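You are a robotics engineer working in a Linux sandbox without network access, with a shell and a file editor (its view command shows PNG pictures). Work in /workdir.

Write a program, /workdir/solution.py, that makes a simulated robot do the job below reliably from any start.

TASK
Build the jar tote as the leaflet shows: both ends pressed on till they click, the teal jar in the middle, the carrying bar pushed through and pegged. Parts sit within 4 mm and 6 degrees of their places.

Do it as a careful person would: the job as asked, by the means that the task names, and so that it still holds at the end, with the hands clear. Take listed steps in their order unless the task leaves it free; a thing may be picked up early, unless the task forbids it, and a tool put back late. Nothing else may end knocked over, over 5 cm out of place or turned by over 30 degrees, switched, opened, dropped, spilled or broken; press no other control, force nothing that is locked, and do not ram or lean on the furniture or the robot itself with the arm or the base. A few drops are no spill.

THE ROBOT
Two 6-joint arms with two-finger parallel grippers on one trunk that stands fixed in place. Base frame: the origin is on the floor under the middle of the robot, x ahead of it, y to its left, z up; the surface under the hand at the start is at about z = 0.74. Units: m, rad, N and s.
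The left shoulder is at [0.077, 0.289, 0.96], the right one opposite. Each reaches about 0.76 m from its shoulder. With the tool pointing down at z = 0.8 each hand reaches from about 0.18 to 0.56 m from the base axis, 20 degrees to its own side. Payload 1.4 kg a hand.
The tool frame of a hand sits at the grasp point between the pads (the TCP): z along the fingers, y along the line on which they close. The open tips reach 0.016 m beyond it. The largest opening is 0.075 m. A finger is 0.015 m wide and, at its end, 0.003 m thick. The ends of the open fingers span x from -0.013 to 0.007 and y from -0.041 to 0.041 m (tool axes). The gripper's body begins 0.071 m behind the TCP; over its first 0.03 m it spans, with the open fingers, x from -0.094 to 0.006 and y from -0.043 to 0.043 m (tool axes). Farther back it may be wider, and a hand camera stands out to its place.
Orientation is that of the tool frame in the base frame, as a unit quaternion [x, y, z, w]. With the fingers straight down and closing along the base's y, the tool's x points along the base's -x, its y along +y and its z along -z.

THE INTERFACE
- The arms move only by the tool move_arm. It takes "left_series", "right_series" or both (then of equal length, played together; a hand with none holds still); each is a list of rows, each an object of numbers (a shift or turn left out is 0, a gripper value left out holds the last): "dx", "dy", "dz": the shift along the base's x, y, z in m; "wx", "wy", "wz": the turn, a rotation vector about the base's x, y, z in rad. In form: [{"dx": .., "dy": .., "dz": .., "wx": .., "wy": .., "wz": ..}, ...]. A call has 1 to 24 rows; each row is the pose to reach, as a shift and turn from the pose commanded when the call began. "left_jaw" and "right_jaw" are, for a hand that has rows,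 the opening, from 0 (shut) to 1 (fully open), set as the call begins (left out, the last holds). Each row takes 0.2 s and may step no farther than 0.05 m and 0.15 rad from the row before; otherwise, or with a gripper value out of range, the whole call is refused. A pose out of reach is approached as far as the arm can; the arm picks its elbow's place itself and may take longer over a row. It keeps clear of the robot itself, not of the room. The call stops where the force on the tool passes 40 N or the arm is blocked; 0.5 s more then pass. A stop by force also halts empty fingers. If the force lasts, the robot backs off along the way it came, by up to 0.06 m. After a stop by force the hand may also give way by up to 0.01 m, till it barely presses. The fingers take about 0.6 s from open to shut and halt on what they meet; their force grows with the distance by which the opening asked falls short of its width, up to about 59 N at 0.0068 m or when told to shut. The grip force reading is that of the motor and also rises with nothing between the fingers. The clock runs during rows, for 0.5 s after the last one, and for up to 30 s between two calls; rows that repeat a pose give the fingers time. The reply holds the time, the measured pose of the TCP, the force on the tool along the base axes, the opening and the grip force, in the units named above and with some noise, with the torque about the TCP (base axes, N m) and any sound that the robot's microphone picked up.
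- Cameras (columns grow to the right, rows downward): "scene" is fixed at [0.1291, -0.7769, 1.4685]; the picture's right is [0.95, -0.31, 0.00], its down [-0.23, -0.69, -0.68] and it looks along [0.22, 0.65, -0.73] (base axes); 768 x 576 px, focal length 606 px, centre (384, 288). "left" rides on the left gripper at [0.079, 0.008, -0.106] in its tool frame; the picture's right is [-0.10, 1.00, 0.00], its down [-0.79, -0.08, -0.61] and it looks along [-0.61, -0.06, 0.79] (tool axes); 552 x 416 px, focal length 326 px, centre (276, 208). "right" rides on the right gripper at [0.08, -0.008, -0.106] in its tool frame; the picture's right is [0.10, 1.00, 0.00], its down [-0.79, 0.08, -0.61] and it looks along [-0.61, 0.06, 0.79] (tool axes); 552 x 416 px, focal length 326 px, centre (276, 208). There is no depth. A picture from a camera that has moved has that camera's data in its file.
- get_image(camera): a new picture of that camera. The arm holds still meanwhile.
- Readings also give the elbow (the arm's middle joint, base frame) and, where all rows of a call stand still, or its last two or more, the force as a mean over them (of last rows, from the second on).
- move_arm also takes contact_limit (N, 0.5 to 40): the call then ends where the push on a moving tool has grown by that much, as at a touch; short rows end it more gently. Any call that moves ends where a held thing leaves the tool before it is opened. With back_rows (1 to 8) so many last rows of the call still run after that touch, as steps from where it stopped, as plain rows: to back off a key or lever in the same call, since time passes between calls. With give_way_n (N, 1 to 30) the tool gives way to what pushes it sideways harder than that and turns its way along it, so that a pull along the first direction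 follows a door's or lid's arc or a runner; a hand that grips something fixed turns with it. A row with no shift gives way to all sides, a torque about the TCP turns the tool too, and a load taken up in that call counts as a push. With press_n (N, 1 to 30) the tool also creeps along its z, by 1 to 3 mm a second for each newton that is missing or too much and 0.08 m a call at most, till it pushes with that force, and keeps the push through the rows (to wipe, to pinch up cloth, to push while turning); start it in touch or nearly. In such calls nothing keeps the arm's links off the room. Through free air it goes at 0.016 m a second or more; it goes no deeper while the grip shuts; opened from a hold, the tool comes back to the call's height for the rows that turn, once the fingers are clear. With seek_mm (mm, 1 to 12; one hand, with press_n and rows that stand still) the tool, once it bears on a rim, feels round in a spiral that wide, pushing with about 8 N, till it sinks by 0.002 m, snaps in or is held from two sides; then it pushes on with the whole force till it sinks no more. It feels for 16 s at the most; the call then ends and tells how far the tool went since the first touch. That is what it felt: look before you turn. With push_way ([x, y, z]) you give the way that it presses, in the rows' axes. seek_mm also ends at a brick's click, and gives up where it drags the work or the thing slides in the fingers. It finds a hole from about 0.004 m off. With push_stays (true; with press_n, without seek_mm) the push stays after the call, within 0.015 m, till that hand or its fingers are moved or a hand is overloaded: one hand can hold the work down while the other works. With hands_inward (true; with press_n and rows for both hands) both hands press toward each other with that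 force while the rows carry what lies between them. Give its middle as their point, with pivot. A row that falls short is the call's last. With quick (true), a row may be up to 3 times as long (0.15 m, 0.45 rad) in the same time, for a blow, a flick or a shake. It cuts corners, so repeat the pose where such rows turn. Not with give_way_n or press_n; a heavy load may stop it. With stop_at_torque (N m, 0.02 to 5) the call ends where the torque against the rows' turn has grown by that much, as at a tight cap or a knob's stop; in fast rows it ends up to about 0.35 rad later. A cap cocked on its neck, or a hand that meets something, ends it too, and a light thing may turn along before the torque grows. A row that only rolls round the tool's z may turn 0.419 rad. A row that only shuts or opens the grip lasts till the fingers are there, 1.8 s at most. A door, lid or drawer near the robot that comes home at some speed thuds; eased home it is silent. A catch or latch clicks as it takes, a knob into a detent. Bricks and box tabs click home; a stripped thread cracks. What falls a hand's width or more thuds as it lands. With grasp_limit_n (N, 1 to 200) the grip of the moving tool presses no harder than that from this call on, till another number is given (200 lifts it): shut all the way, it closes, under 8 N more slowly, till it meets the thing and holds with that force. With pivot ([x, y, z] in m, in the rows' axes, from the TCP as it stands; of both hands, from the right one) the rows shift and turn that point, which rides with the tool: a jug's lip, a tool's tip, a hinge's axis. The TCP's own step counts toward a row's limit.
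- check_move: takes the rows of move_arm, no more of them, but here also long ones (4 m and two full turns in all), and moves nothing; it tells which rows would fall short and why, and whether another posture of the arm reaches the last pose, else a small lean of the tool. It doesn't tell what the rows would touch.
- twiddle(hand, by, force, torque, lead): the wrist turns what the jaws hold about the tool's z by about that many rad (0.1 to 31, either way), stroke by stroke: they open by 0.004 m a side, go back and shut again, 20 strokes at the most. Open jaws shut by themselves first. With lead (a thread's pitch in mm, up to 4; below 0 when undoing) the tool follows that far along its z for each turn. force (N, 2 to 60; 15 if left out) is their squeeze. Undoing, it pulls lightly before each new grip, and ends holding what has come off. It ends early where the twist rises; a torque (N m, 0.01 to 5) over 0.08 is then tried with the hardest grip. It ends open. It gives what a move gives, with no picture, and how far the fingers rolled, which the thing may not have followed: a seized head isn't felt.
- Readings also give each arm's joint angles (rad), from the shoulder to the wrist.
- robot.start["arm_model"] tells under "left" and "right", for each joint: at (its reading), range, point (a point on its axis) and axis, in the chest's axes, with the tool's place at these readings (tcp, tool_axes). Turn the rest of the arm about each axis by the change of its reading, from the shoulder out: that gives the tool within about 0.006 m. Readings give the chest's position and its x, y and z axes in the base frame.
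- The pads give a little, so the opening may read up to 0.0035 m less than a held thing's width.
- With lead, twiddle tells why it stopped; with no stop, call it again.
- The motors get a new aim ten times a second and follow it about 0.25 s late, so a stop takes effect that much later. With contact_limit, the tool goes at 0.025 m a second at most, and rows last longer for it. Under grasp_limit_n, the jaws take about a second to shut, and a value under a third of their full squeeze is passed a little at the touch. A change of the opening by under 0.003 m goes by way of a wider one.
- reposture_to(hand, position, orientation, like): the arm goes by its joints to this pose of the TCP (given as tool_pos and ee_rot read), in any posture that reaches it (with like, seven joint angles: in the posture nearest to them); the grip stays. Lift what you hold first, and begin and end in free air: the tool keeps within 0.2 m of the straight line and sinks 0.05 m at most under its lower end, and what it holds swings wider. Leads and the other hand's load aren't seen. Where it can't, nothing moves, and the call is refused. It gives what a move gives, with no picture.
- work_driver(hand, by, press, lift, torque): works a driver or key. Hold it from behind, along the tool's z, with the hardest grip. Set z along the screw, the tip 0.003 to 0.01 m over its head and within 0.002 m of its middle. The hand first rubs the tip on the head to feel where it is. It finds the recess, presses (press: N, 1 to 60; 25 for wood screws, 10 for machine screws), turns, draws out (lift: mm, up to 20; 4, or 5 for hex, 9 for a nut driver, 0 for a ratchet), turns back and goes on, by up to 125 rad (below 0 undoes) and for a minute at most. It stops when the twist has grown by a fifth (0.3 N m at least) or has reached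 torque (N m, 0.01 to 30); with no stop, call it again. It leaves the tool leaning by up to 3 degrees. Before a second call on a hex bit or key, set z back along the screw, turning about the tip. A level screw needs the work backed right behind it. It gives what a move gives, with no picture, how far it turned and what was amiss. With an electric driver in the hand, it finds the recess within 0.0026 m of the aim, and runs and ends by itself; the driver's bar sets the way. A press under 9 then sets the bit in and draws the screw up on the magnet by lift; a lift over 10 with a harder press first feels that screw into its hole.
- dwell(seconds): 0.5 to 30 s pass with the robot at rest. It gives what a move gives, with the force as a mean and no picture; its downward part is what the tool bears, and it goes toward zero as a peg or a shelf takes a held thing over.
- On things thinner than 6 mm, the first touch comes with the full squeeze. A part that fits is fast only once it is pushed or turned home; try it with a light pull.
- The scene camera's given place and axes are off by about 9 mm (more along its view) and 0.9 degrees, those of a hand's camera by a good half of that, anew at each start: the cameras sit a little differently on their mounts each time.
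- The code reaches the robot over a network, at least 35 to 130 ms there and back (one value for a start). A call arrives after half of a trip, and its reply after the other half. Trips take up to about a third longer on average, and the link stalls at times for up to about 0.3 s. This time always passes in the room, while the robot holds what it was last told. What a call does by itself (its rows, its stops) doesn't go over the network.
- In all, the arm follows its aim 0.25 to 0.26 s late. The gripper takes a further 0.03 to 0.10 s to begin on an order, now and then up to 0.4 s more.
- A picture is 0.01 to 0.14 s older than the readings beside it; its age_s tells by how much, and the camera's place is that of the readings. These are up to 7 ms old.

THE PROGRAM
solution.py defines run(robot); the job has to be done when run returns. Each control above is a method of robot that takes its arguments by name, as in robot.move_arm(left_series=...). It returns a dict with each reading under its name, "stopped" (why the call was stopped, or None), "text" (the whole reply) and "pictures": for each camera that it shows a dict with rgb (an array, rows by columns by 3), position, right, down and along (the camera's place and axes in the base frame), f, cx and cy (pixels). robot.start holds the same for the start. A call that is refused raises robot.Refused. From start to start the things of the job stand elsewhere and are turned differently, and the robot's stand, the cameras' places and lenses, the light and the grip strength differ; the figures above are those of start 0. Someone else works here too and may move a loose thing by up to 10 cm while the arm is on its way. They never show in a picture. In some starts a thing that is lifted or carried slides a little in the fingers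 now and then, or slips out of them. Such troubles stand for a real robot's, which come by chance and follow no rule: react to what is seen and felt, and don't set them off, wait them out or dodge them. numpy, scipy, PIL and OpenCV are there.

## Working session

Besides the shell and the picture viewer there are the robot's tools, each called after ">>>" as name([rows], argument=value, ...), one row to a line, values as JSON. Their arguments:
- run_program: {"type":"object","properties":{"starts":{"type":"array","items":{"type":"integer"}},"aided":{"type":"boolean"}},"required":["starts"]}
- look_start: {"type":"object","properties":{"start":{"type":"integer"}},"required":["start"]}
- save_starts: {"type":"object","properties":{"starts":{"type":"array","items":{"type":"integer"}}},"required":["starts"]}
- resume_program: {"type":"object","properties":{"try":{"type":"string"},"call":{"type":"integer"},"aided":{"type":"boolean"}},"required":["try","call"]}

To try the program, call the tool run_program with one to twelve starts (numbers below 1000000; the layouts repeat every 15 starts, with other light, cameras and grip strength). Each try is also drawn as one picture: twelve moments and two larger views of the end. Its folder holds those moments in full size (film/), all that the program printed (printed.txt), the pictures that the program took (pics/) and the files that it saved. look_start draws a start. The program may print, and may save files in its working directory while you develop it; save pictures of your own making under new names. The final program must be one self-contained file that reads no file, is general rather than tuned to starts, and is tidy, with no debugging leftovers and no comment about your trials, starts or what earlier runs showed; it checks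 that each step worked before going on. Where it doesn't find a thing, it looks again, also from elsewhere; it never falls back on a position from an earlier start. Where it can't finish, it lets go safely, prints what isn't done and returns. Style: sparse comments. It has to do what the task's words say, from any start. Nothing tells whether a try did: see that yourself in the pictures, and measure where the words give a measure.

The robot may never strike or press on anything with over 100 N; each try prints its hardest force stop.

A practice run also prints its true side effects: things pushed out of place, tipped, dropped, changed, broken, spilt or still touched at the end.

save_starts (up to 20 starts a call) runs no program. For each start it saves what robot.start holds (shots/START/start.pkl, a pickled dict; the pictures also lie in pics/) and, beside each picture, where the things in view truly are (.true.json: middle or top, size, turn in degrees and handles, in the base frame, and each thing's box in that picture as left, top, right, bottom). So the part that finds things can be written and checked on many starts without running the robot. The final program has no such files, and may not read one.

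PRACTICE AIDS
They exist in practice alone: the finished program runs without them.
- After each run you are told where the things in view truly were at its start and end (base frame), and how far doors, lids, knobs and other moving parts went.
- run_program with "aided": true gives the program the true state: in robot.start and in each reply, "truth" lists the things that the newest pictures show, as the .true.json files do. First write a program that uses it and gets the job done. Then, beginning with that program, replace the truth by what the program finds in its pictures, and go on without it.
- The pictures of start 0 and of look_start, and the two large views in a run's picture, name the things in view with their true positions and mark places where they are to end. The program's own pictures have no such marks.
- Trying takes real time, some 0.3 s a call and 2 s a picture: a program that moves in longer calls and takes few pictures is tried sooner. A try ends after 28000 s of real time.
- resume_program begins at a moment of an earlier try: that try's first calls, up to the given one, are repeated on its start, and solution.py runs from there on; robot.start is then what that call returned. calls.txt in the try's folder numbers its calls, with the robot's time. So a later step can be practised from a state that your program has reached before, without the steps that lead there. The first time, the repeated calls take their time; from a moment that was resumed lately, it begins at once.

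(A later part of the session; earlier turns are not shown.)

>>> run_program(starts=[4,9,12,3,11,14,105,107,110,113,118,112], aided=true)

```text
start 4: the program ran to its end; ended at 939 s after 459 calls; force stops 0; side effects: none; picture: runs/029_start4/film.png
truly, at the start (base frame, m): tote floor middle [0.384, 0.016, 0.751], turned -128.0 degrees; turned peg middle [0.266, -0.309, 0.766], turned 137.0 degrees; turned peg middle [0.273, -0.195, 0.766], turned 57.0 degrees; side slat middle [0.551, 0.039, 0.754], turned -83.0 degrees; side slat middle [0.596, 0.052, 0.754], turned -90.0 degrees; side slat middle [0.301, 0.316, 0.754], turned -82.0 degrees; side slat middle [0.417, 0.303, 0.754], turned -93.0 degrees; painted jar middle [0.51, -0.255, 0.77], turned -29.0 degrees; painted jar middle [0.327, -0.214, 0.77], turned -10.0 degrees; painted jar middle [0.406, -0.233, 0.77], turned -2.0 degrees; carrying bar middle [0.45, -0.146, 0.748], turned -1.0 degrees; tote end middle [0.521, 0.389, 0.833], turned -92.0 degrees; tote end middle [0.519, 0.319, 0.833], turned -92.0 degrees; peg block middle [0.345, -0.305, 0.754], turned -90.0 degrees; slotted stand middle [0.52, 0.354, 0.758], turned -92.0 degrees
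truly, at the end (base frame, m): tote floor middle [0.384, 0.016, 0.751], turned -128.0 degrees; turned peg middle [0.302, -0.087, 0.91], turned 161.0 degrees; turned peg middle [0.464, 0.12, 0.91], turned 10.0 degrees; side slat middle [0.418, -0.011, 0.808], turned -128.0 degrees; side slat middle [0.351, 0.042, 0.808], turned 52.0 degrees; side slat middle [0.35, 0.042, 0.78], turned -128.0 degrees; side slat middle [0.418, -0.011, 0.78], turned -128.0 degrees; painted jar middle [0.427, 0.07, 0.782], turned 100.0 degrees; painted jar middle [0.383, 0.014, 0.782], turned -62.0 degrees; painted jar middle [0.342, -0.039, 0.782], turned 145.0 degrees; carrying bar middle [0.383, 0.016, 0.897], turned -128.0 degrees; tote end middle [0.455, 0.106, 0.838], turned -128.0 degrees; tote end middle [0.313, -0.075, 0.838], turned -128.0 degrees; small pink t-shirt middle [0.422, -0.506, 0.766]; peg block middle [0.345, -0.305, 0.754], turned -90.0 degrees; slotted stand middle [0.52, 0.354, 0.758], turned -92.0 degrees
311 TROUBLE the bar is not where it was
459 UNDONE [] troubles 1 MB 218

start 9: the program ran to its end; ended at 635 s after 312 calls; force stops 0; side effects: none; picture: runs/029_start9/film.png
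truly, at the start (base frame, m): tote floor middle [0.425, -0.077, 0.751], turned -125.0 degrees; turned peg middle [0.326, -0.49, 0.766], turned 66.0 degrees; turned peg middle [0.485, -0.491, 0.766], turned -12.0 degrees; side slat middle [0.514, 0.097, 0.754], turned 3.0 degrees; side slat middle [0.595, -0.083, 0.754], turned -80.0 degrees; side slat middle [0.404, 0.278, 0.754], turned 83.0 degrees; side slat middle [0.324, 0.222, 0.754], turned -94.0 degrees; painted jar middle [0.562, -0.339, 0.77], turned 12.0 degrees; painted jar middle [0.333, -0.335, 0.77], turned 10.0 degrees; painted jar middle [0.453, -0.31, 0.77], turned 18.0 degrees; carrying bar middle [0.454, -0.244, 0.748], turned -1.0 degrees; tote end middle [0.535, 0.275, 0.833], turned -69.0 degrees; tote end middle [0.56, 0.209, 0.833], turned -69.0 degrees; peg block middle [0.345, -0.405, 0.754], turned -90.0 degrees; small pink t-shirt middle [0.422, -0.606, 0.766]; slotted stand middle [0.547, 0.242, 0.758], turned -69.0 degrees
truly, at the end (base frame, m): tote floor middle [0.424, -0.077, 0.751], turned -125.0 degrees; turned peg middle [0.326, -0.49, 0.766], turned 66.0 degrees; turned peg middle [0.485, -0.491, 0.766], turned -12.0 degrees; side slat middle [0.46, -0.102, 0.808], turned 55.0 degrees; side slat middle [0.46, -0.101, 0.78], turned -125.0 degrees; side slat middle [0.389, -0.052, 0.808], turned -125.0 degrees; side slat middle [0.39, -0.052, 0.78], turned -125.0 degrees; painted jar middle [0.426, -0.076, 0.782], turned -25.0 degrees; painted jar middle [0.464, -0.02, 0.782], turned 83.0 degrees; carrying bar middle [0.44, -0.245, 0.748], turned -1.0 degrees; tote end middle [0.359, -0.171, 0.838], turned -125.0 degrees; tote end middle [0.49, 0.017, 0.838], turned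 -125.0 degrees; peg block middle [0.345, -0.405, 0.754], turned -90.0 degrees; small pink t-shirt middle [0.422, -0.606, 0.766]; slotted stand middle [0.547, 0.243, 0.758], turned -69.0 degrees
303 TROUBLE no way for the right arm
303 TROUBLE no way for the right arm
303 TROUBLE no way for the right arm
303 TROUBLE no way for the right arm
304 TROUBLE the right arm was stopped: stopped in row 9 (right hand): the held thing left the tool; th
310 TROUBLE no hand can take the bar
310 TROUBLE no hand can take the bar
310 TROUBLE no hand can take the bar
312 UNDONE ["bar's first end", 'peg', 'peg'] troubles 8 MB 229

start 12: the program ran to its end; ended at 1429 s after 729 calls; force stops 0; side effects: none; picture: runs/029_start12/film.png
truly, at the start (base frame, m): tote floor middle [0.319, 0.024, 0.751], turned -113.0 degrees; turned peg middle [0.283, -0.411, 0.766], turned 26.0 degrees; turned peg middle [0.278, -0.313, 0.766], turned -93.0 degrees; side slat middle [0.476, 0.023, 0.754], turned -79.0 degrees; side slat middle [0.586, 0.013, 0.754], turned -89.0 degrees; side slat middle [0.27, 0.322, 0.754], turned 87.0 degrees; side slat middle [0.456, 0.37, 0.754], turned -180.0 degrees; painted jar middle [0.49, -0.283, 0.77], turned -35.0 degrees; painted jar middle [0.283, -0.261, 0.77], turned -168.0 degrees; painted jar middle [0.374, -0.267, 0.77], turned -22.0 degrees; carrying bar middle [0.376, -0.147, 0.748], turned -2.0 degrees; tote end middle [0.411, 0.289, 0.833], turned -88.0 degrees; tote end middle [0.414, 0.219, 0.833], turned -88.0 degrees; slotted stand middle [0.413, 0.254, 0.758], turned -88.0 degrees; peg block middle [0.295, -0.355, 0.754], turned -90.0 degrees; leaflet middle [0.711, -0.024, 0.873], turned -89.0 degrees
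truly, at the end (base frame, m): tote floor middle [0.328, 0.037, 0.751], turned -111.0 degrees; turned peg middle [0.28, -0.086, 0.91], turned -180.0 degrees; turned peg middle [0.377, 0.158, 0.91], turned 63.0 degrees; side slat middle [0.368, 0.02, 0.78], turned -112.0 degrees; side slat middle [0.368, 0.021, 0.808], turned -111.0 degrees; side slat middle [0.288, 0.053, 0.78], turned -111.0 degrees; side slat middle [0.287, 0.052, 0.808], turned 69.0 degrees; painted jar middle [0.353, 0.1, 0.782], turned 115.0 degrees; painted jar middle [0.328, 0.036, 0.782], turned 81.0 degrees; painted jar middle [0.303, -0.027, 0.782], turned 141.0 degrees; carrying bar middle [0.328, 0.036, 0.897], turned 69.0 degrees; tote end middle [0.37, 0.144, 0.838], turned 68.0 degrees; tote end middle [0.286, -0.07, 0.838], turned -112.0 degrees; slotted stand middle [0.413, 0.254, 0.758], turned -88.0 degrees; peg block middle [0.295, -0.355, 0.754], turned -90.0 degrees; small pink t-shirt middle [0.372, -0.556, 0.766]
411 TROUBLE the peg is not where it was
441 TROUBLE the peg is not where it was
537 TROUBLE the peg does not go in
658 TROUBLE the peg does not go in
729 UNDONE [] troubles 4 MB 218

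start 3: the program ran to its end; ended at 928 s after 466 calls; force stops 0; side effects: none; picture: runs/029_start3/film.png
truly, at the start (base frame, m): tote floor middle [0.454, -0.069, 0.751], turned -87.0 degrees; turned peg middle [0.329, -0.458, 0.766], turned 49.0 degrees; turned peg middle [0.348, -0.393, 0.772], turned 9.0 degrees; side slat middle [0.555, -0.078, 0.754], turned -86.0 degrees; side slat middle [0.599, -0.042, 0.754], turned -87.0 degrees; side slat middle [0.326, 0.135, 0.754], turned 102.0 degrees; side slat middle [0.532, 0.343, 0.754], turned -14.0 degrees; painted jar middle [0.561, -0.305, 0.77], turned 49.0 degrees; painted jar middle [0.331, -0.308, 0.77], turned -32.0 degrees; painted jar middle [0.445, -0.321, 0.77], turned 31.0 degrees; carrying bar middle [0.418, -0.243, 0.748], turned 1.0 degrees; tote end middle [0.555, 0.226, 0.833], turned -107.0 degrees; tote end middle [0.534, 0.16, 0.833], turned -107.0 degrees; peg block middle [0.322, -0.397, 0.754], turned -81.0 degrees; slotted stand middle [0.545, 0.193, 0.758], turned -107.0 degrees; leaflet middle [0.741, -0.157, 0.873], turned -87.0 degrees
truly, at the end (base frame, m): tote floor middle [0.453, -0.068, 0.751], turned -87.0 degrees; turned peg middle [0.446, 0.062, 0.91], turned -104.0 degrees; turned peg middle [0.46, -0.2, 0.91], turned 169.0 degrees; side slat middle [0.409, -0.07, 0.808], turned -87.0 degrees; side slat middle [0.496, -0.066, 0.808], turned -87.0 degrees; side slat middle [0.496, -0.065, 0.78], turned 93.0 degrees; side slat middle [0.41, -0.07, 0.78], turned -87.0 degrees; painted jar middle [0.449, -0.001, 0.782], turned 159.0 degrees; painted jar middle [0.452, -0.068, 0.782], turned -111.0 degrees; painted jar middle [0.456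, -0.136, 0.782], turned -131.0 degrees; carrying bar middle [0.453, -0.069, 0.897], turned 93.0 degrees; tote end middle [0.447, 0.047, 0.838], turned -87.0 degrees; tote end middle [0.459, -0.183, 0.838], turned -87.0 degrees; peg block middle [0.321, -0.397, 0.754], turned -81.0 degrees; small pink t-shirt middle [0.422, -0.606, 0.766]; slotted stand middle [0.542, 0.188, 0.758], turned -107.0 degrees
418 TROUBLE the right arm refused a move: row 4 steps farther than a row can; nothing moved
465 UNDONE [] troubles 1 MB 148

start 11: the program ran to its end; ended at 826 s after 417 calls; force stops 0; side effects: none; picture: runs/029_start11/film.png
truly, at the start (base frame, m): tote floor middle [0.401, 0.033, 0.751], turned -97.0 degrees; turned peg middle [0.248, -0.145, 0.766], turned 28.0 degrees; turned peg middle [0.233, -0.411, 0.766], turned 166.0 degrees; side slat middle [0.414, -0.141, 0.754], turned 0.0 degrees; side slat middle [0.562, 0.055, 0.754], turned -79.0 degrees; side slat middle [0.382, 0.306, 0.754], turned 111.0 degrees; side slat middle [0.253, 0.121, 0.754], turned -85.0 degrees; painted jar middle [0.44, -0.263, 0.77], turned -113.0 degrees; painted jar middle [0.249, -0.286, 0.77], turned 173.0 degrees; painted jar middle [0.347, -0.263, 0.77], turned -135.0 degrees; carrying bar middle [0.4, -0.195, 0.748], turned 0.0 degrees; tote end middle [0.518, 0.308, 0.833], turned -84.0 degrees; tote end middle [0.525, 0.238, 0.833], turned -84.0 degrees; peg block middle [0.295, -0.355, 0.754], turned -90.0 degrees; slotted stand middle [0.521, 0.273, 0.758], turned -84.0 degrees; leaflet middle [0.713, -0.032, 0.873], turned -91.0 degrees
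truly, at the end (base frame, m): tote floor middle [0.401, 0.033, 0.751], turned -97.0 degrees; turned peg middle [0.416, 0.165, 0.91], turned 36.0 degrees; turned peg middle [0.385, -0.097, 0.91], turned -10.0 degrees; side slat middle [0.443, 0.027, 0.808], turned 83.0 degrees; side slat middle [0.358, 0.039, 0.808], turned -97.0 degrees; side slat middle [0.358, 0.039, 0.78], turned 83.0 degrees; side slat middle [0.444, 0.028, 0.78], turned -97.0 degrees; painted jar middle [0.409, 0.101, 0.782], turned -4.0 degrees; painted jar middle [0.401, 0.034, 0.782], turned -98.0 degrees; painted jar middle [0.391, -0.036, 0.782], turned -46.0 degrees; carrying bar middle [0.401, 0.034, 0.897], turned -97.0 degrees; tote end middle [0.415, 0.147, 0.838], turned -97.0 degrees; tote end middle [0.387, -0.081, 0.838], turned -97.0 degrees; peg block middle [0.295, -0.355, 0.754], turned -90.0 degrees; small pink t-shirt middle [0.372, -0.556, 0.766]; slotted stand middle [0.521, 0.273, 0.758], turned -84.0 degrees
417 UNDONE [] troubles 0 MB 152

start 14: the program ran to its end; ended at 990 s after 522 calls; force stops 0; side effects: none; picture: runs/029_start14/film.png
truly, at the start (base frame, m): tote floor middle [0.422, -0.08, 0.751], turned -90.0 degrees; turned peg middle [0.35, -0.337, 0.766], turned 25.0 degrees; turned peg middle [0.399, -0.284, 0.766], turned 71.0 degrees; side slat middle [0.304, -0.05, 0.754], turned 91.0 degrees; side slat middle [0.522, -0.068, 0.754], turned -82.0 degrees; side slat middle [0.302, 0.252, 0.754], turned -94.0 degrees; side slat middle [0.443, 0.25, 0.754], turned 100.0 degrees; painted jar middle [0.544, -0.342, 0.77], turned 20.0 degrees; painted jar middle [0.296, -0.294, 0.77], turned -91.0 degrees; painted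 jar middle [0.462, -0.36, 0.77], turned -34.0 degrees; carrying bar middle [0.45, -0.245, 0.748], turned 0.0 degrees; tote end middle [0.567, 0.265, 0.833], turned -86.0 degrees; tote end middle [0.572, 0.195, 0.833], turned -86.0 degrees; peg block middle [0.345, -0.405, 0.754], turned -90.0 degrees; slotted stand middle [0.57, 0.23, 0.758], turned -86.0 degrees; leaflet middle [0.714, -0.1, 0.873], turned -89.0 degrees
truly, at the end (base frame, m): tote floor middle [0.421, -0.079, 0.751], turned -90.0 degrees; turned peg middle [0.421, -0.213, 0.91], turned 78.0 degrees; turned peg middle [0.421, 0.051, 0.91], turned 174.0 degrees; side slat middle [0.378, -0.079, 0.78], turned 90.0 degrees; side slat middle [0.464, -0.079, 0.78], turned -90.0 degrees; side slat middle [0.378, -0.079, 0.808], turned 90.0 degrees; side slat middle [0.464, -0.079, 0.808], turned 90.0 degrees; painted jar middle [0.42, -0.012, 0.782], turned 34.0 degrees; painted jar middle [0.42, -0.081, 0.782], turned -52.0 degrees; painted jar middle [0.419, -0.148, 0.782], turned 172.0 degrees; carrying bar middle [0.421, -0.081, 0.897], turned -90.0 degrees; tote end middle [0.421, 0.036, 0.838], turned -90.0 degrees; tote end middle [0.42, -0.194, 0.838], turned -90.0 degrees; peg block middle [0.345, -0.405, 0.754], turned -90.0 degrees; small pink t-shirt middle [0.422, -0.606, 0.766]; slotted stand middle [0.569, 0.23, 0.758], turned -86.0 degrees
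232 TROUBLE the teal jar has shifted
263 TROUBLE the right arm was stopped: stopped in row 10 (right hand): the held thing left the tool; t
522 UNDONE [] troubles 2 MB 152

start 105: the program ran to its end; ended at 901 s after 459 calls; force stops 0; side effects: none; picture: runs/029_start105/film.png
truly, at the start (base frame, m): tote floor middle [0.384, -0.024, 0.751], turned -91.0 degrees; turned peg middle [0.24, -0.507, 0.766], turned 113.0 degrees; turned peg middle [0.31, -0.492, 0.766], turned 152.0 degrees; side slat middle [0.481, -0.038, 0.754], turned -93.0 degrees; side slat middle [0.293, 0.004, 0.754], turned -90.0 degrees; side slat middle [0.237, 0.205, 0.754], turned -94.0 degrees; side slat middle [0.396, 0.268, 0.754], turned 96.0 degrees; painted jar middle [0.447, -0.324, 0.77], turned -41.0 degrees; painted jar middle [0.257, -0.313, 0.77], turned 3.0 degrees; painted jar middle [0.33, -0.315, 0.77], turned -101.0 degrees; carrying bar middle [0.402, -0.235, 0.748], turned -5.0 degrees; tote end middle [0.519, 0.258, 0.833], turned -99.0 degrees; tote end middle [0.508, 0.189, 0.833], turned -99.0 degrees; slotted stand middle [0.513, 0.224, 0.758], turned -99.0 degrees; peg block middle [0.295, -0.405, 0.754], turned -90.0 degrees; leaflet middle [0.713, 0.013, 0.873], turned -87.0 degrees
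truly, at the end (base frame, m): tote floor middle [0.383, -0.024, 0.751], turned -91.0 degrees; turned peg middle [0.309, -0.452, 0.747], turned 154.0 degrees; turned peg middle [0.31, -0.492, 0.766], turned 152.0 degrees; side slat middle [0.426, -0.023, 0.808], turned -90.0 degrees; side slat middle [0.339, -0.023, 0.78], turned -91.0 degrees; side slat middle [0.425, -0.024, 0.78], turned -91.0 degrees; side slat middle [0.339, -0.023, 0.808], turned 89.0 degrees; painted jar middle [0.382, 0.046, 0.782], turned 71.0 degrees; painted jar middle [0.382, -0.023, 0.782], turned -21.0 degrees; carrying bar middle [0.382, -0.023, 0.897], turned -90.0 degrees; tote end middle [0.384, 0.091, 0.838], turned -91.0 degrees; tote end middle [0.381, -0.139, 0.838], turned -91.0 degrees; peg block middle [0.295, -0.405, 0.754], turned -90.0 degrees; small pink t-shirt middle [0.372, -0.606, 0.766]; slotted stand middle [0.513, 0.224, 0.758], turned -99.0 degrees
152 TROUBLE dev drop
390 TROUBLE the peg is not where it was
414 TROUBLE dev drop
425 TROUBLE the peg is not where it was
432 TROUBLE the peg has shifted
434 TROUBLE the peg is not where it was
447 TROUBLE the peg is not where it was
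457 TROUBLE the peg is not where it was
459 UNDONE ['peg', 'peg'] troubles 8 MB 222

start 107: the program ran to its end; ended at 201 s after 89 calls; force stops 0; side effects: none; picture: runs/029_start107/film.png
truly, at the start (base frame, m): tote floor middle [0.411, -0.065, 0.751], turned -98.0 degrees; turned peg middle [0.264, -0.322, 0.766], turned 137.0 degrees; turned peg middle [0.299, -0.486, 0.766], turned 41.0 degrees; side slat middle [0.526, -0.049, 0.754], turned -81.0 degrees; side slat middle [0.597, -0.046, 0.754], turned -86.0 degrees; side slat middle [0.279, 0.177, 0.754], turned -92.0 degrees; side slat middle [0.421, 0.22, 0.754], turned -83.0 degrees; painted jar middle [0.506, -0.341, 0.77], turned 32.0 degrees; painted jar middle [0.321, -0.298, 0.77], turned 6.0 degrees; painted jar middle [0.421, -0.304, 0.77], turned -2.0 degrees; carrying bar middle [0.464, -0.24, 0.748], turned 0.0 degrees; tote end middle [0.53, 0.246, 0.833], turned -72.0 degrees; tote end middle [0.552, 0.179, 0.833], turned -72.0 degrees; peg block middle [0.345, -0.405, 0.754], turned -90.0 degrees; slotted stand middle [0.541, 0.213, 0.758], turned -72.0 degrees
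truly, at the end (base frame, m): tote floor middle [0.411, -0.066, 0.751], turned -98.0 degrees; turned peg middle [0.299, -0.486, 0.766], turned 41.0 degrees; side slat middle [0.526, -0.049, 0.754], turned -81.0 degrees; side slat middle [0.597, -0.046, 0.754], turned -86.0 degrees; side slat middle [0.279, 0.177, 0.754], turned -92.0 degrees; side slat middle [0.421, 0.221, 0.754], turned -82.0 degrees; painted jar middle [0.506, -0.341, 0.77], turned 32.0 degrees; painted jar middle [0.421, -0.304, 0.77], turned -2.0 degrees; carrying bar middle [0.464, -0.24, 0.748], turned 0.0 degrees; tote end middle [0.429, 0.136, 0.777], turned -172.0 degrees; tote end middle [0.396, -0.179, 0.838], turned -97.0 degrees; peg block middle [0.345, -0.405, 0.754], turned -90.0 degrees; small pink t-shirt middle [0.422, -0.606, 0.766]; slotted stand middle [0.541, 0.213, 0.758], turned -72.0 degrees
83 TROUBLE dev drop
88 TROUBLE no hand can take the end
88 TROUBLE no hand can take the end
88 TROUBLE no hand can take the end
88 TROUBLE no hand can take the end
88 TROUBLE no hand can take the end
88 TROUBLE no hand can take the end
88 TROUBLE no hand can take the end
89 UNDONE ['end', 'lower slat', 'lower slat', 'upper slat', 'upper slat', 'jar', 'teal jar', 'jar',  troubles 8 MB 210

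start 110: the program ran to its end; ended at 1166 s after 568 calls; force stops 0; side effects: none; picture: runs/029_start110/film.png
truly, at the start (base frame, m): tote floor middle [0.443, 0.0, 0.751], turned 85.0 degrees; turned peg middle [0.26, -0.102, 0.766], turned -31.0 degrees; turned peg middle [0.326, -0.102, 0.766], turned -88.0 degrees; side slat middle [0.547, -0.019, 0.754], turned -91.0 degrees; side slat middle [0.593, 0.04, 0.754], turned -86.0 degrees; side slat middle [0.32, 0.291, 0.754], turned -90.0 degrees; side slat middle [0.354, 0.331, 0.754], turned 92.0 degrees; painted jar middle [0.517, -0.261, 0.77], turned 152.0 degrees; painted jar middle [0.317, -0.278, 0.77], turned 114.0 degrees; painted jar middle [0.43, -0.247, 0.77], turned -84.0 degrees; carrying bar middle [0.477, -0.174, 0.748], turned -2.0 degrees; tote end middle [0.503, 0.318, 0.833], turned -102.0 degrees; tote end middle [0.488, 0.25, 0.833], turned -102.0 degrees; slotted stand middle [0.496, 0.284, 0.758], turned -102.0 degrees; peg block middle [0.345, -0.355, 0.754], turned -90.0 degrees
truly, at the end (base frame, m): tote floor middle [0.442, 0.0, 0.751], turned 85.0 degrees; turned peg middle [0.454, 0.132, 0.91], turned -3.0 degrees; turned peg middle [0.43, -0.13, 0.91], turned 60.0 degrees; side slat middle [0.485, -0.003, 0.808], turned -95.0 degrees; side slat middle [0.399, 0.004, 0.808], turned -95.0 degrees; side slat middle [0.485, -0.003, 0.78], turned 85.0 degrees; side slat middle [0.4, 0.004, 0.78], turned -95.0 degrees; painted jar middle [0.448, 0.069, 0.782], turned -89.0 degrees; painted jar middle [0.442, -0.001, 0.782], turned -7.0 degrees; painted jar middle [0.435, -0.068, 0.782], turned 44.0 degrees; carrying bar middle [0.442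, 0.001, 0.897], turned -95.0 degrees; tote end middle [0.432, -0.115, 0.838], turned 85.0 degrees; tote end middle [0.452, 0.114, 0.838], turned -95.0 degrees; peg block middle [0.345, -0.355, 0.754], turned -90.0 degrees; slotted stand middle [0.496, 0.284, 0.758], turned -102.0 degrees; small pink t-shirt middle [0.422, -0.556, 0.766]
230 TROUBLE the right arm was stopped: stopped in row 10 (right hand): the held thing left the tool; t
291 TROUBLE dev drop
410 TROUBLE dev drop
568 UNDONE [] troubles 3 MB 236

start 113: the program ran to its end; ended at 1536 s after 748 calls; force stops 0; side effects: none; picture: runs/029_start113/film.png
truly, at the start (base frame, m): tote floor middle [0.434, -0.069, 0.751], turned -87.0 degrees; turned peg middle [0.262, -0.386, 0.766], turned 23.0 degrees; turned peg middle [0.313, -0.175, 0.766], turned 57.0 degrees; side slat middle [0.542, -0.076, 0.754], turned 90.0 degrees; side slat middle [0.605, -0.067, 0.754], turned -87.0 degrees; side slat middle [0.276, 0.215, 0.754], turned -89.0 degrees; side slat middle [0.5, 0.33, 0.754], turned -177.0 degrees; painted jar middle [0.508, -0.329, 0.77], turned 102.0 degrees; painted jar middle [0.285, -0.311, 0.77], turned -35.0 degrees; painted jar middle [0.37, -0.313, 0.77], turned -27.0 degrees; carrying bar middle [0.45, -0.245, 0.748], turned 0.0 degrees; tote end middle [0.531, 0.201, 0.833], turned -106.0 degrees; tote end middle [0.512, 0.134, 0.833], turned -106.0 degrees; slotted stand middle [0.521, 0.168, 0.758], turned -106.0 degrees; peg block middle [0.345, -0.405, 0.754], turned -90.0 degrees
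truly, at the end (base frame, m): tote floor middle [0.429, -0.042, 0.751], turned -89.0 degrees; turned peg middle [0.337, -0.04, 0.747], turned 149.0 degrees; turned peg middle [0.426, 0.094, 0.91], turned 62.0 degrees; side slat middle [0.472, -0.041, 0.78], turned 91.0 degrees; side slat middle [0.473, -0.042, 0.808], turned -89.0 degrees; side slat middle [0.386, -0.043, 0.78], turned -89.0 degrees; side slat middle [0.386, -0.042, 0.808], turned 91.0 degrees; painted jar middle [0.429, 0.026, 0.782], turned -147.0 degrees; painted jar middle [0.428, -0.041, 0.782], turned -14.0 degrees; painted jar middle [0.43, -0.11, 0.782], turned -131.0 degrees; carrying bar middle [0.429, -0.038, 0.897], turned -89.0 degrees; tote end middle [0.428, 0.073, 0.838], turned -89.0 degrees; tote end middle [0.431, -0.157, 0.838], turned -89.0 degrees; peg block middle [0.345, -0.405, 0.754], turned -90.0 degrees; small pink t-shirt middle [0.423, -0.605, 0.765]; slotted stand middle [0.521, 0.166, 0.758], turned -106.0 degrees
165 TROUBLE dev drop
301 TROUBLE dev drop
441 TROUBLE the bar has shifted
516 TROUBLE the peg is not where it was
532 TROUBLE the peg is not where it was
546 TROUBLE the peg is not where it was
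598 TROUBLE the peg does not sit well
736 TROUBLE the peg does not go in
748 UNDONE ['bar', 'peg', 'peg'] troubles 8 MB 237

start 118: the program ran to its end; ended at 937 s after 465 calls; force stops 0; side effects: none; picture: runs/029_start118/film.png
truly, at the start (base frame, m): tote floor middle [0.414, -0.052, 0.751], turned -96.0 degrees; turned peg middle [0.318, -0.104, 0.766], turned 61.0 degrees; turned peg middle [0.269, -0.244, 0.766], turned -54.0 degrees; side slat middle [0.512, -0.026, 0.754], turned 93.0 degrees; side slat middle [0.594, 0.042, 0.754], turned -80.0 degrees; side slat middle [0.311, 0.169, 0.754], turned 93.0 degrees; side slat middle [0.367, 0.233, 0.754], turned -85.0 degrees; painted jar middle [0.524, -0.309, 0.77], turned 27.0 degrees; painted jar middle [0.32, -0.307, 0.77], turned 12.0 degrees; painted jar middle [0.417, -0.315, 0.77], turned 2.0 degrees; carrying bar middle [0.461, -0.239, 0.748], turned -4.0 degrees; tote end middle [0.48, 0.252, 0.833], turned -96.0 degrees; tote end middle [0.473, 0.182, 0.833], turned -96.0 degrees; slotted stand middle [0.477, 0.217, 0.758], turned -96.0 degrees; peg block middle [0.345, -0.405, 0.754], turned -90.0 degrees
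truly, at the end (base frame, m): tote floor middle [0.414, -0.052, 0.751], turned -96.0 degrees; turned peg middle [0.318, -0.104, 0.766], turned 61.0 degrees; turned peg middle [0.314, -0.23, 0.747], turned -116.0 degrees; side slat middle [0.457, -0.056, 0.808], turned 84.0 degrees; side slat middle [0.371, -0.048, 0.808], turned -96.0 degrees; side slat middle [0.457, -0.056, 0.78], turned 84.0 degrees; side slat middle [0.371, -0.047, 0.78], turned -96.0 degrees; painted jar middle [0.422, 0.015, 0.782], turned 130.0 degrees; painted jar middle [0.414, -0.052, 0.782], turned 29.0 degrees; carrying bar middle [0.414, -0.054, 0.897], turned 84.0 degrees; tote end middle [0.425, 0.062, 0.838], turned -96.0 degrees; tote end middle [0.403, -0.167, 0.838], turned -96.0 degrees; peg block middle [0.345, -0.405, 0.754], turned -90.0 degrees; slotted stand middle [0.476, 0.214, 0.758], turned -96.0 degrees; small pink t-shirt middle [0.422, -0.606, 0.766]
327 TROUBLE dev drop
436 TROUBLE dev drop
463 TROUBLE no hand can take the peg
463 TROUBLE no hand can take the peg
463 TROUBLE no hand can take the peg
463 TROUBLE no hand can take the peg
463 TROUBLE no hand can take the peg
463 TROUBLE no hand can take the peg
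465 UNDONE ['peg', 'peg'] troubles 8 MB 254

start 112: the program ran to its end; ended at 1084 s after 526 calls; force stops 0; side effects: none; picture: runs/029_start112/film.png
truly, at the start (base frame, m): tote floor middle [0.368, 0.015, 0.751], turned -88.0 degrees; turned peg middle [0.39, -0.306, 0.766], turned 72.0 degrees; turned peg middle [0.213, -0.256, 0.766], turned 147.0 degrees; side slat middle [0.591, -0.016, 0.754], turned -82.0 degrees; side slat middle [0.527, 0.064, 0.754], turned -83.0 degrees; side slat middle [0.246, 0.156, 0.754], turned -94.0 degrees; side slat middle [0.305, 0.392, 0.754], turned 98.0 degrees; painted jar middle [0.535, -0.219, 0.77], turned 97.0 degrees; painted jar middle [0.28, -0.214, 0.77], turned -10.0 degrees; painted jar middle [0.444, -0.239, 0.77], turned -130.0 degrees; carrying bar middle [0.398, -0.147, 0.748], turned 0.0 degrees; tote end middle [0.427, 0.333, 0.833], turned -79.0 degrees; tote end middle [0.441, 0.264, 0.833], turned -79.0 degrees; small pink t-shirt middle [0.372, -0.506, 0.766]; slotted stand middle [0.434, 0.299, 0.758], turned -79.0 degrees; peg block middle [0.295, -0.305, 0.754], turned -90.0 degrees
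truly, at the end (base frame, m): tote floor middle [0.367, 0.013, 0.751], turned -88.0 degrees; turned peg middle [0.362, 0.143, 0.91], turned 124.0 degrees; turned peg middle [0.371, -0.121, 0.91], turned -72.0 degrees; side slat middle [0.323, 0.011, 0.808], turned -88.0 degrees; side slat middle [0.41, 0.015, 0.808], turned -88.0 degrees; side slat middle [0.323, 0.012, 0.78], turned -88.0 degrees; painted jar middle [0.369, -0.055, 0.782], turned 57.0 degrees; painted jar middle [0.366, 0.013, 0.782], turned 58.0 degrees; painted jar middle [0.363, 0.08, 0.782], turned -9.0 degrees; carrying bar middle [0.366, 0.011, 0.897], turned -88.0 degrees; tote end middle [0.362, 0.128, 0.838], turned 92.0 degrees; tote end middle [0.371, -0.102, 0.838], turned 92.0 degrees; small pink t-shirt middle [0.372, -0.506, 0.766]; slotted stand middle [0.434, 0.299, 0.758], turned -79.0 degrees; peg block middle [0.295, -0.305, 0.754], turned -90.0 degrees
39 TROUBLE dev drop
175 TROUBLE dev drop
306 TROUBLE the jar is not where it was
526 UNDONE [] troubles 3 MB 249
```

```bash
cd /workdir; wc -l src/*.py; ls dev; ls runs | tail -30
```

```text
   116 src/a_math.py
    84 src/b_chain.py
   225 src/c_shapes.py
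   298 src/d_view.py
   309 src/e_arm.py
   322 src/f_world.py
   171 src/g_find.py
   305 src/h_grasp.py
   324 src/i_skill.py
   191 src/j_job.py
  2345 total
G.json
__pycache__
a_small.py
ba.py
ba2.py
base0.py
build.py
cache
cal.py
cal0.pkl
cal13.pkl
col.pkl
col.py
col2.py
core.py
drv.py
dv.py
e1.py
e2.py
e3.py
env.sh
explib.py
feas.py
feas2.py
feas3.py
fing.py
fing2.py
fit0.pkl
fit0.py
fit1.pkl
footer.py
fr.py
fr2.py
fr3.py
harness.py
key.sh
kin0.py
looks.py
m1.png
m2.png
mont.py
o0.txt
o13.txt
plot.py
rec.py
refit.py
resume.txt
setg.py
shape0.py
show.py
startcams.pkl
stiff.py
sub.py
t1.py
t10.py
t11.py
t12.py
t13.py
t14.py
t15.py
t16.py
t2.py
t3.py
t4.py
t5.py
t6.py
t7.py
t8.py
t9.py
t_bar.py
t_c.py
t_c2.py
t_h.py
t_h2.py
t_miss.py
t_p.py
t_pass.py
t_q.py
t_route.py
t_self.py
t_self2.py
t_tone.py
tri.py
truth.py
x_end.py
x_main.py
x_press.py
x_self.py
x_small.py
x_stroke.py
x_survey.py
zoom.py
023_start3
023_start4
023_start5
023_start6
023_start7
023_start8
024_start1
024_start10
024_start12
024_start2
024_start4
024_start6
024_start7
024_start9
025_start4
026_start4
027_start4
028_start4
029_start105
029_start107
029_start11
029_start110
029_start112
029_start113
029_start118
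029_start12
029_start14
029_start3
029_start4
029_start9
```

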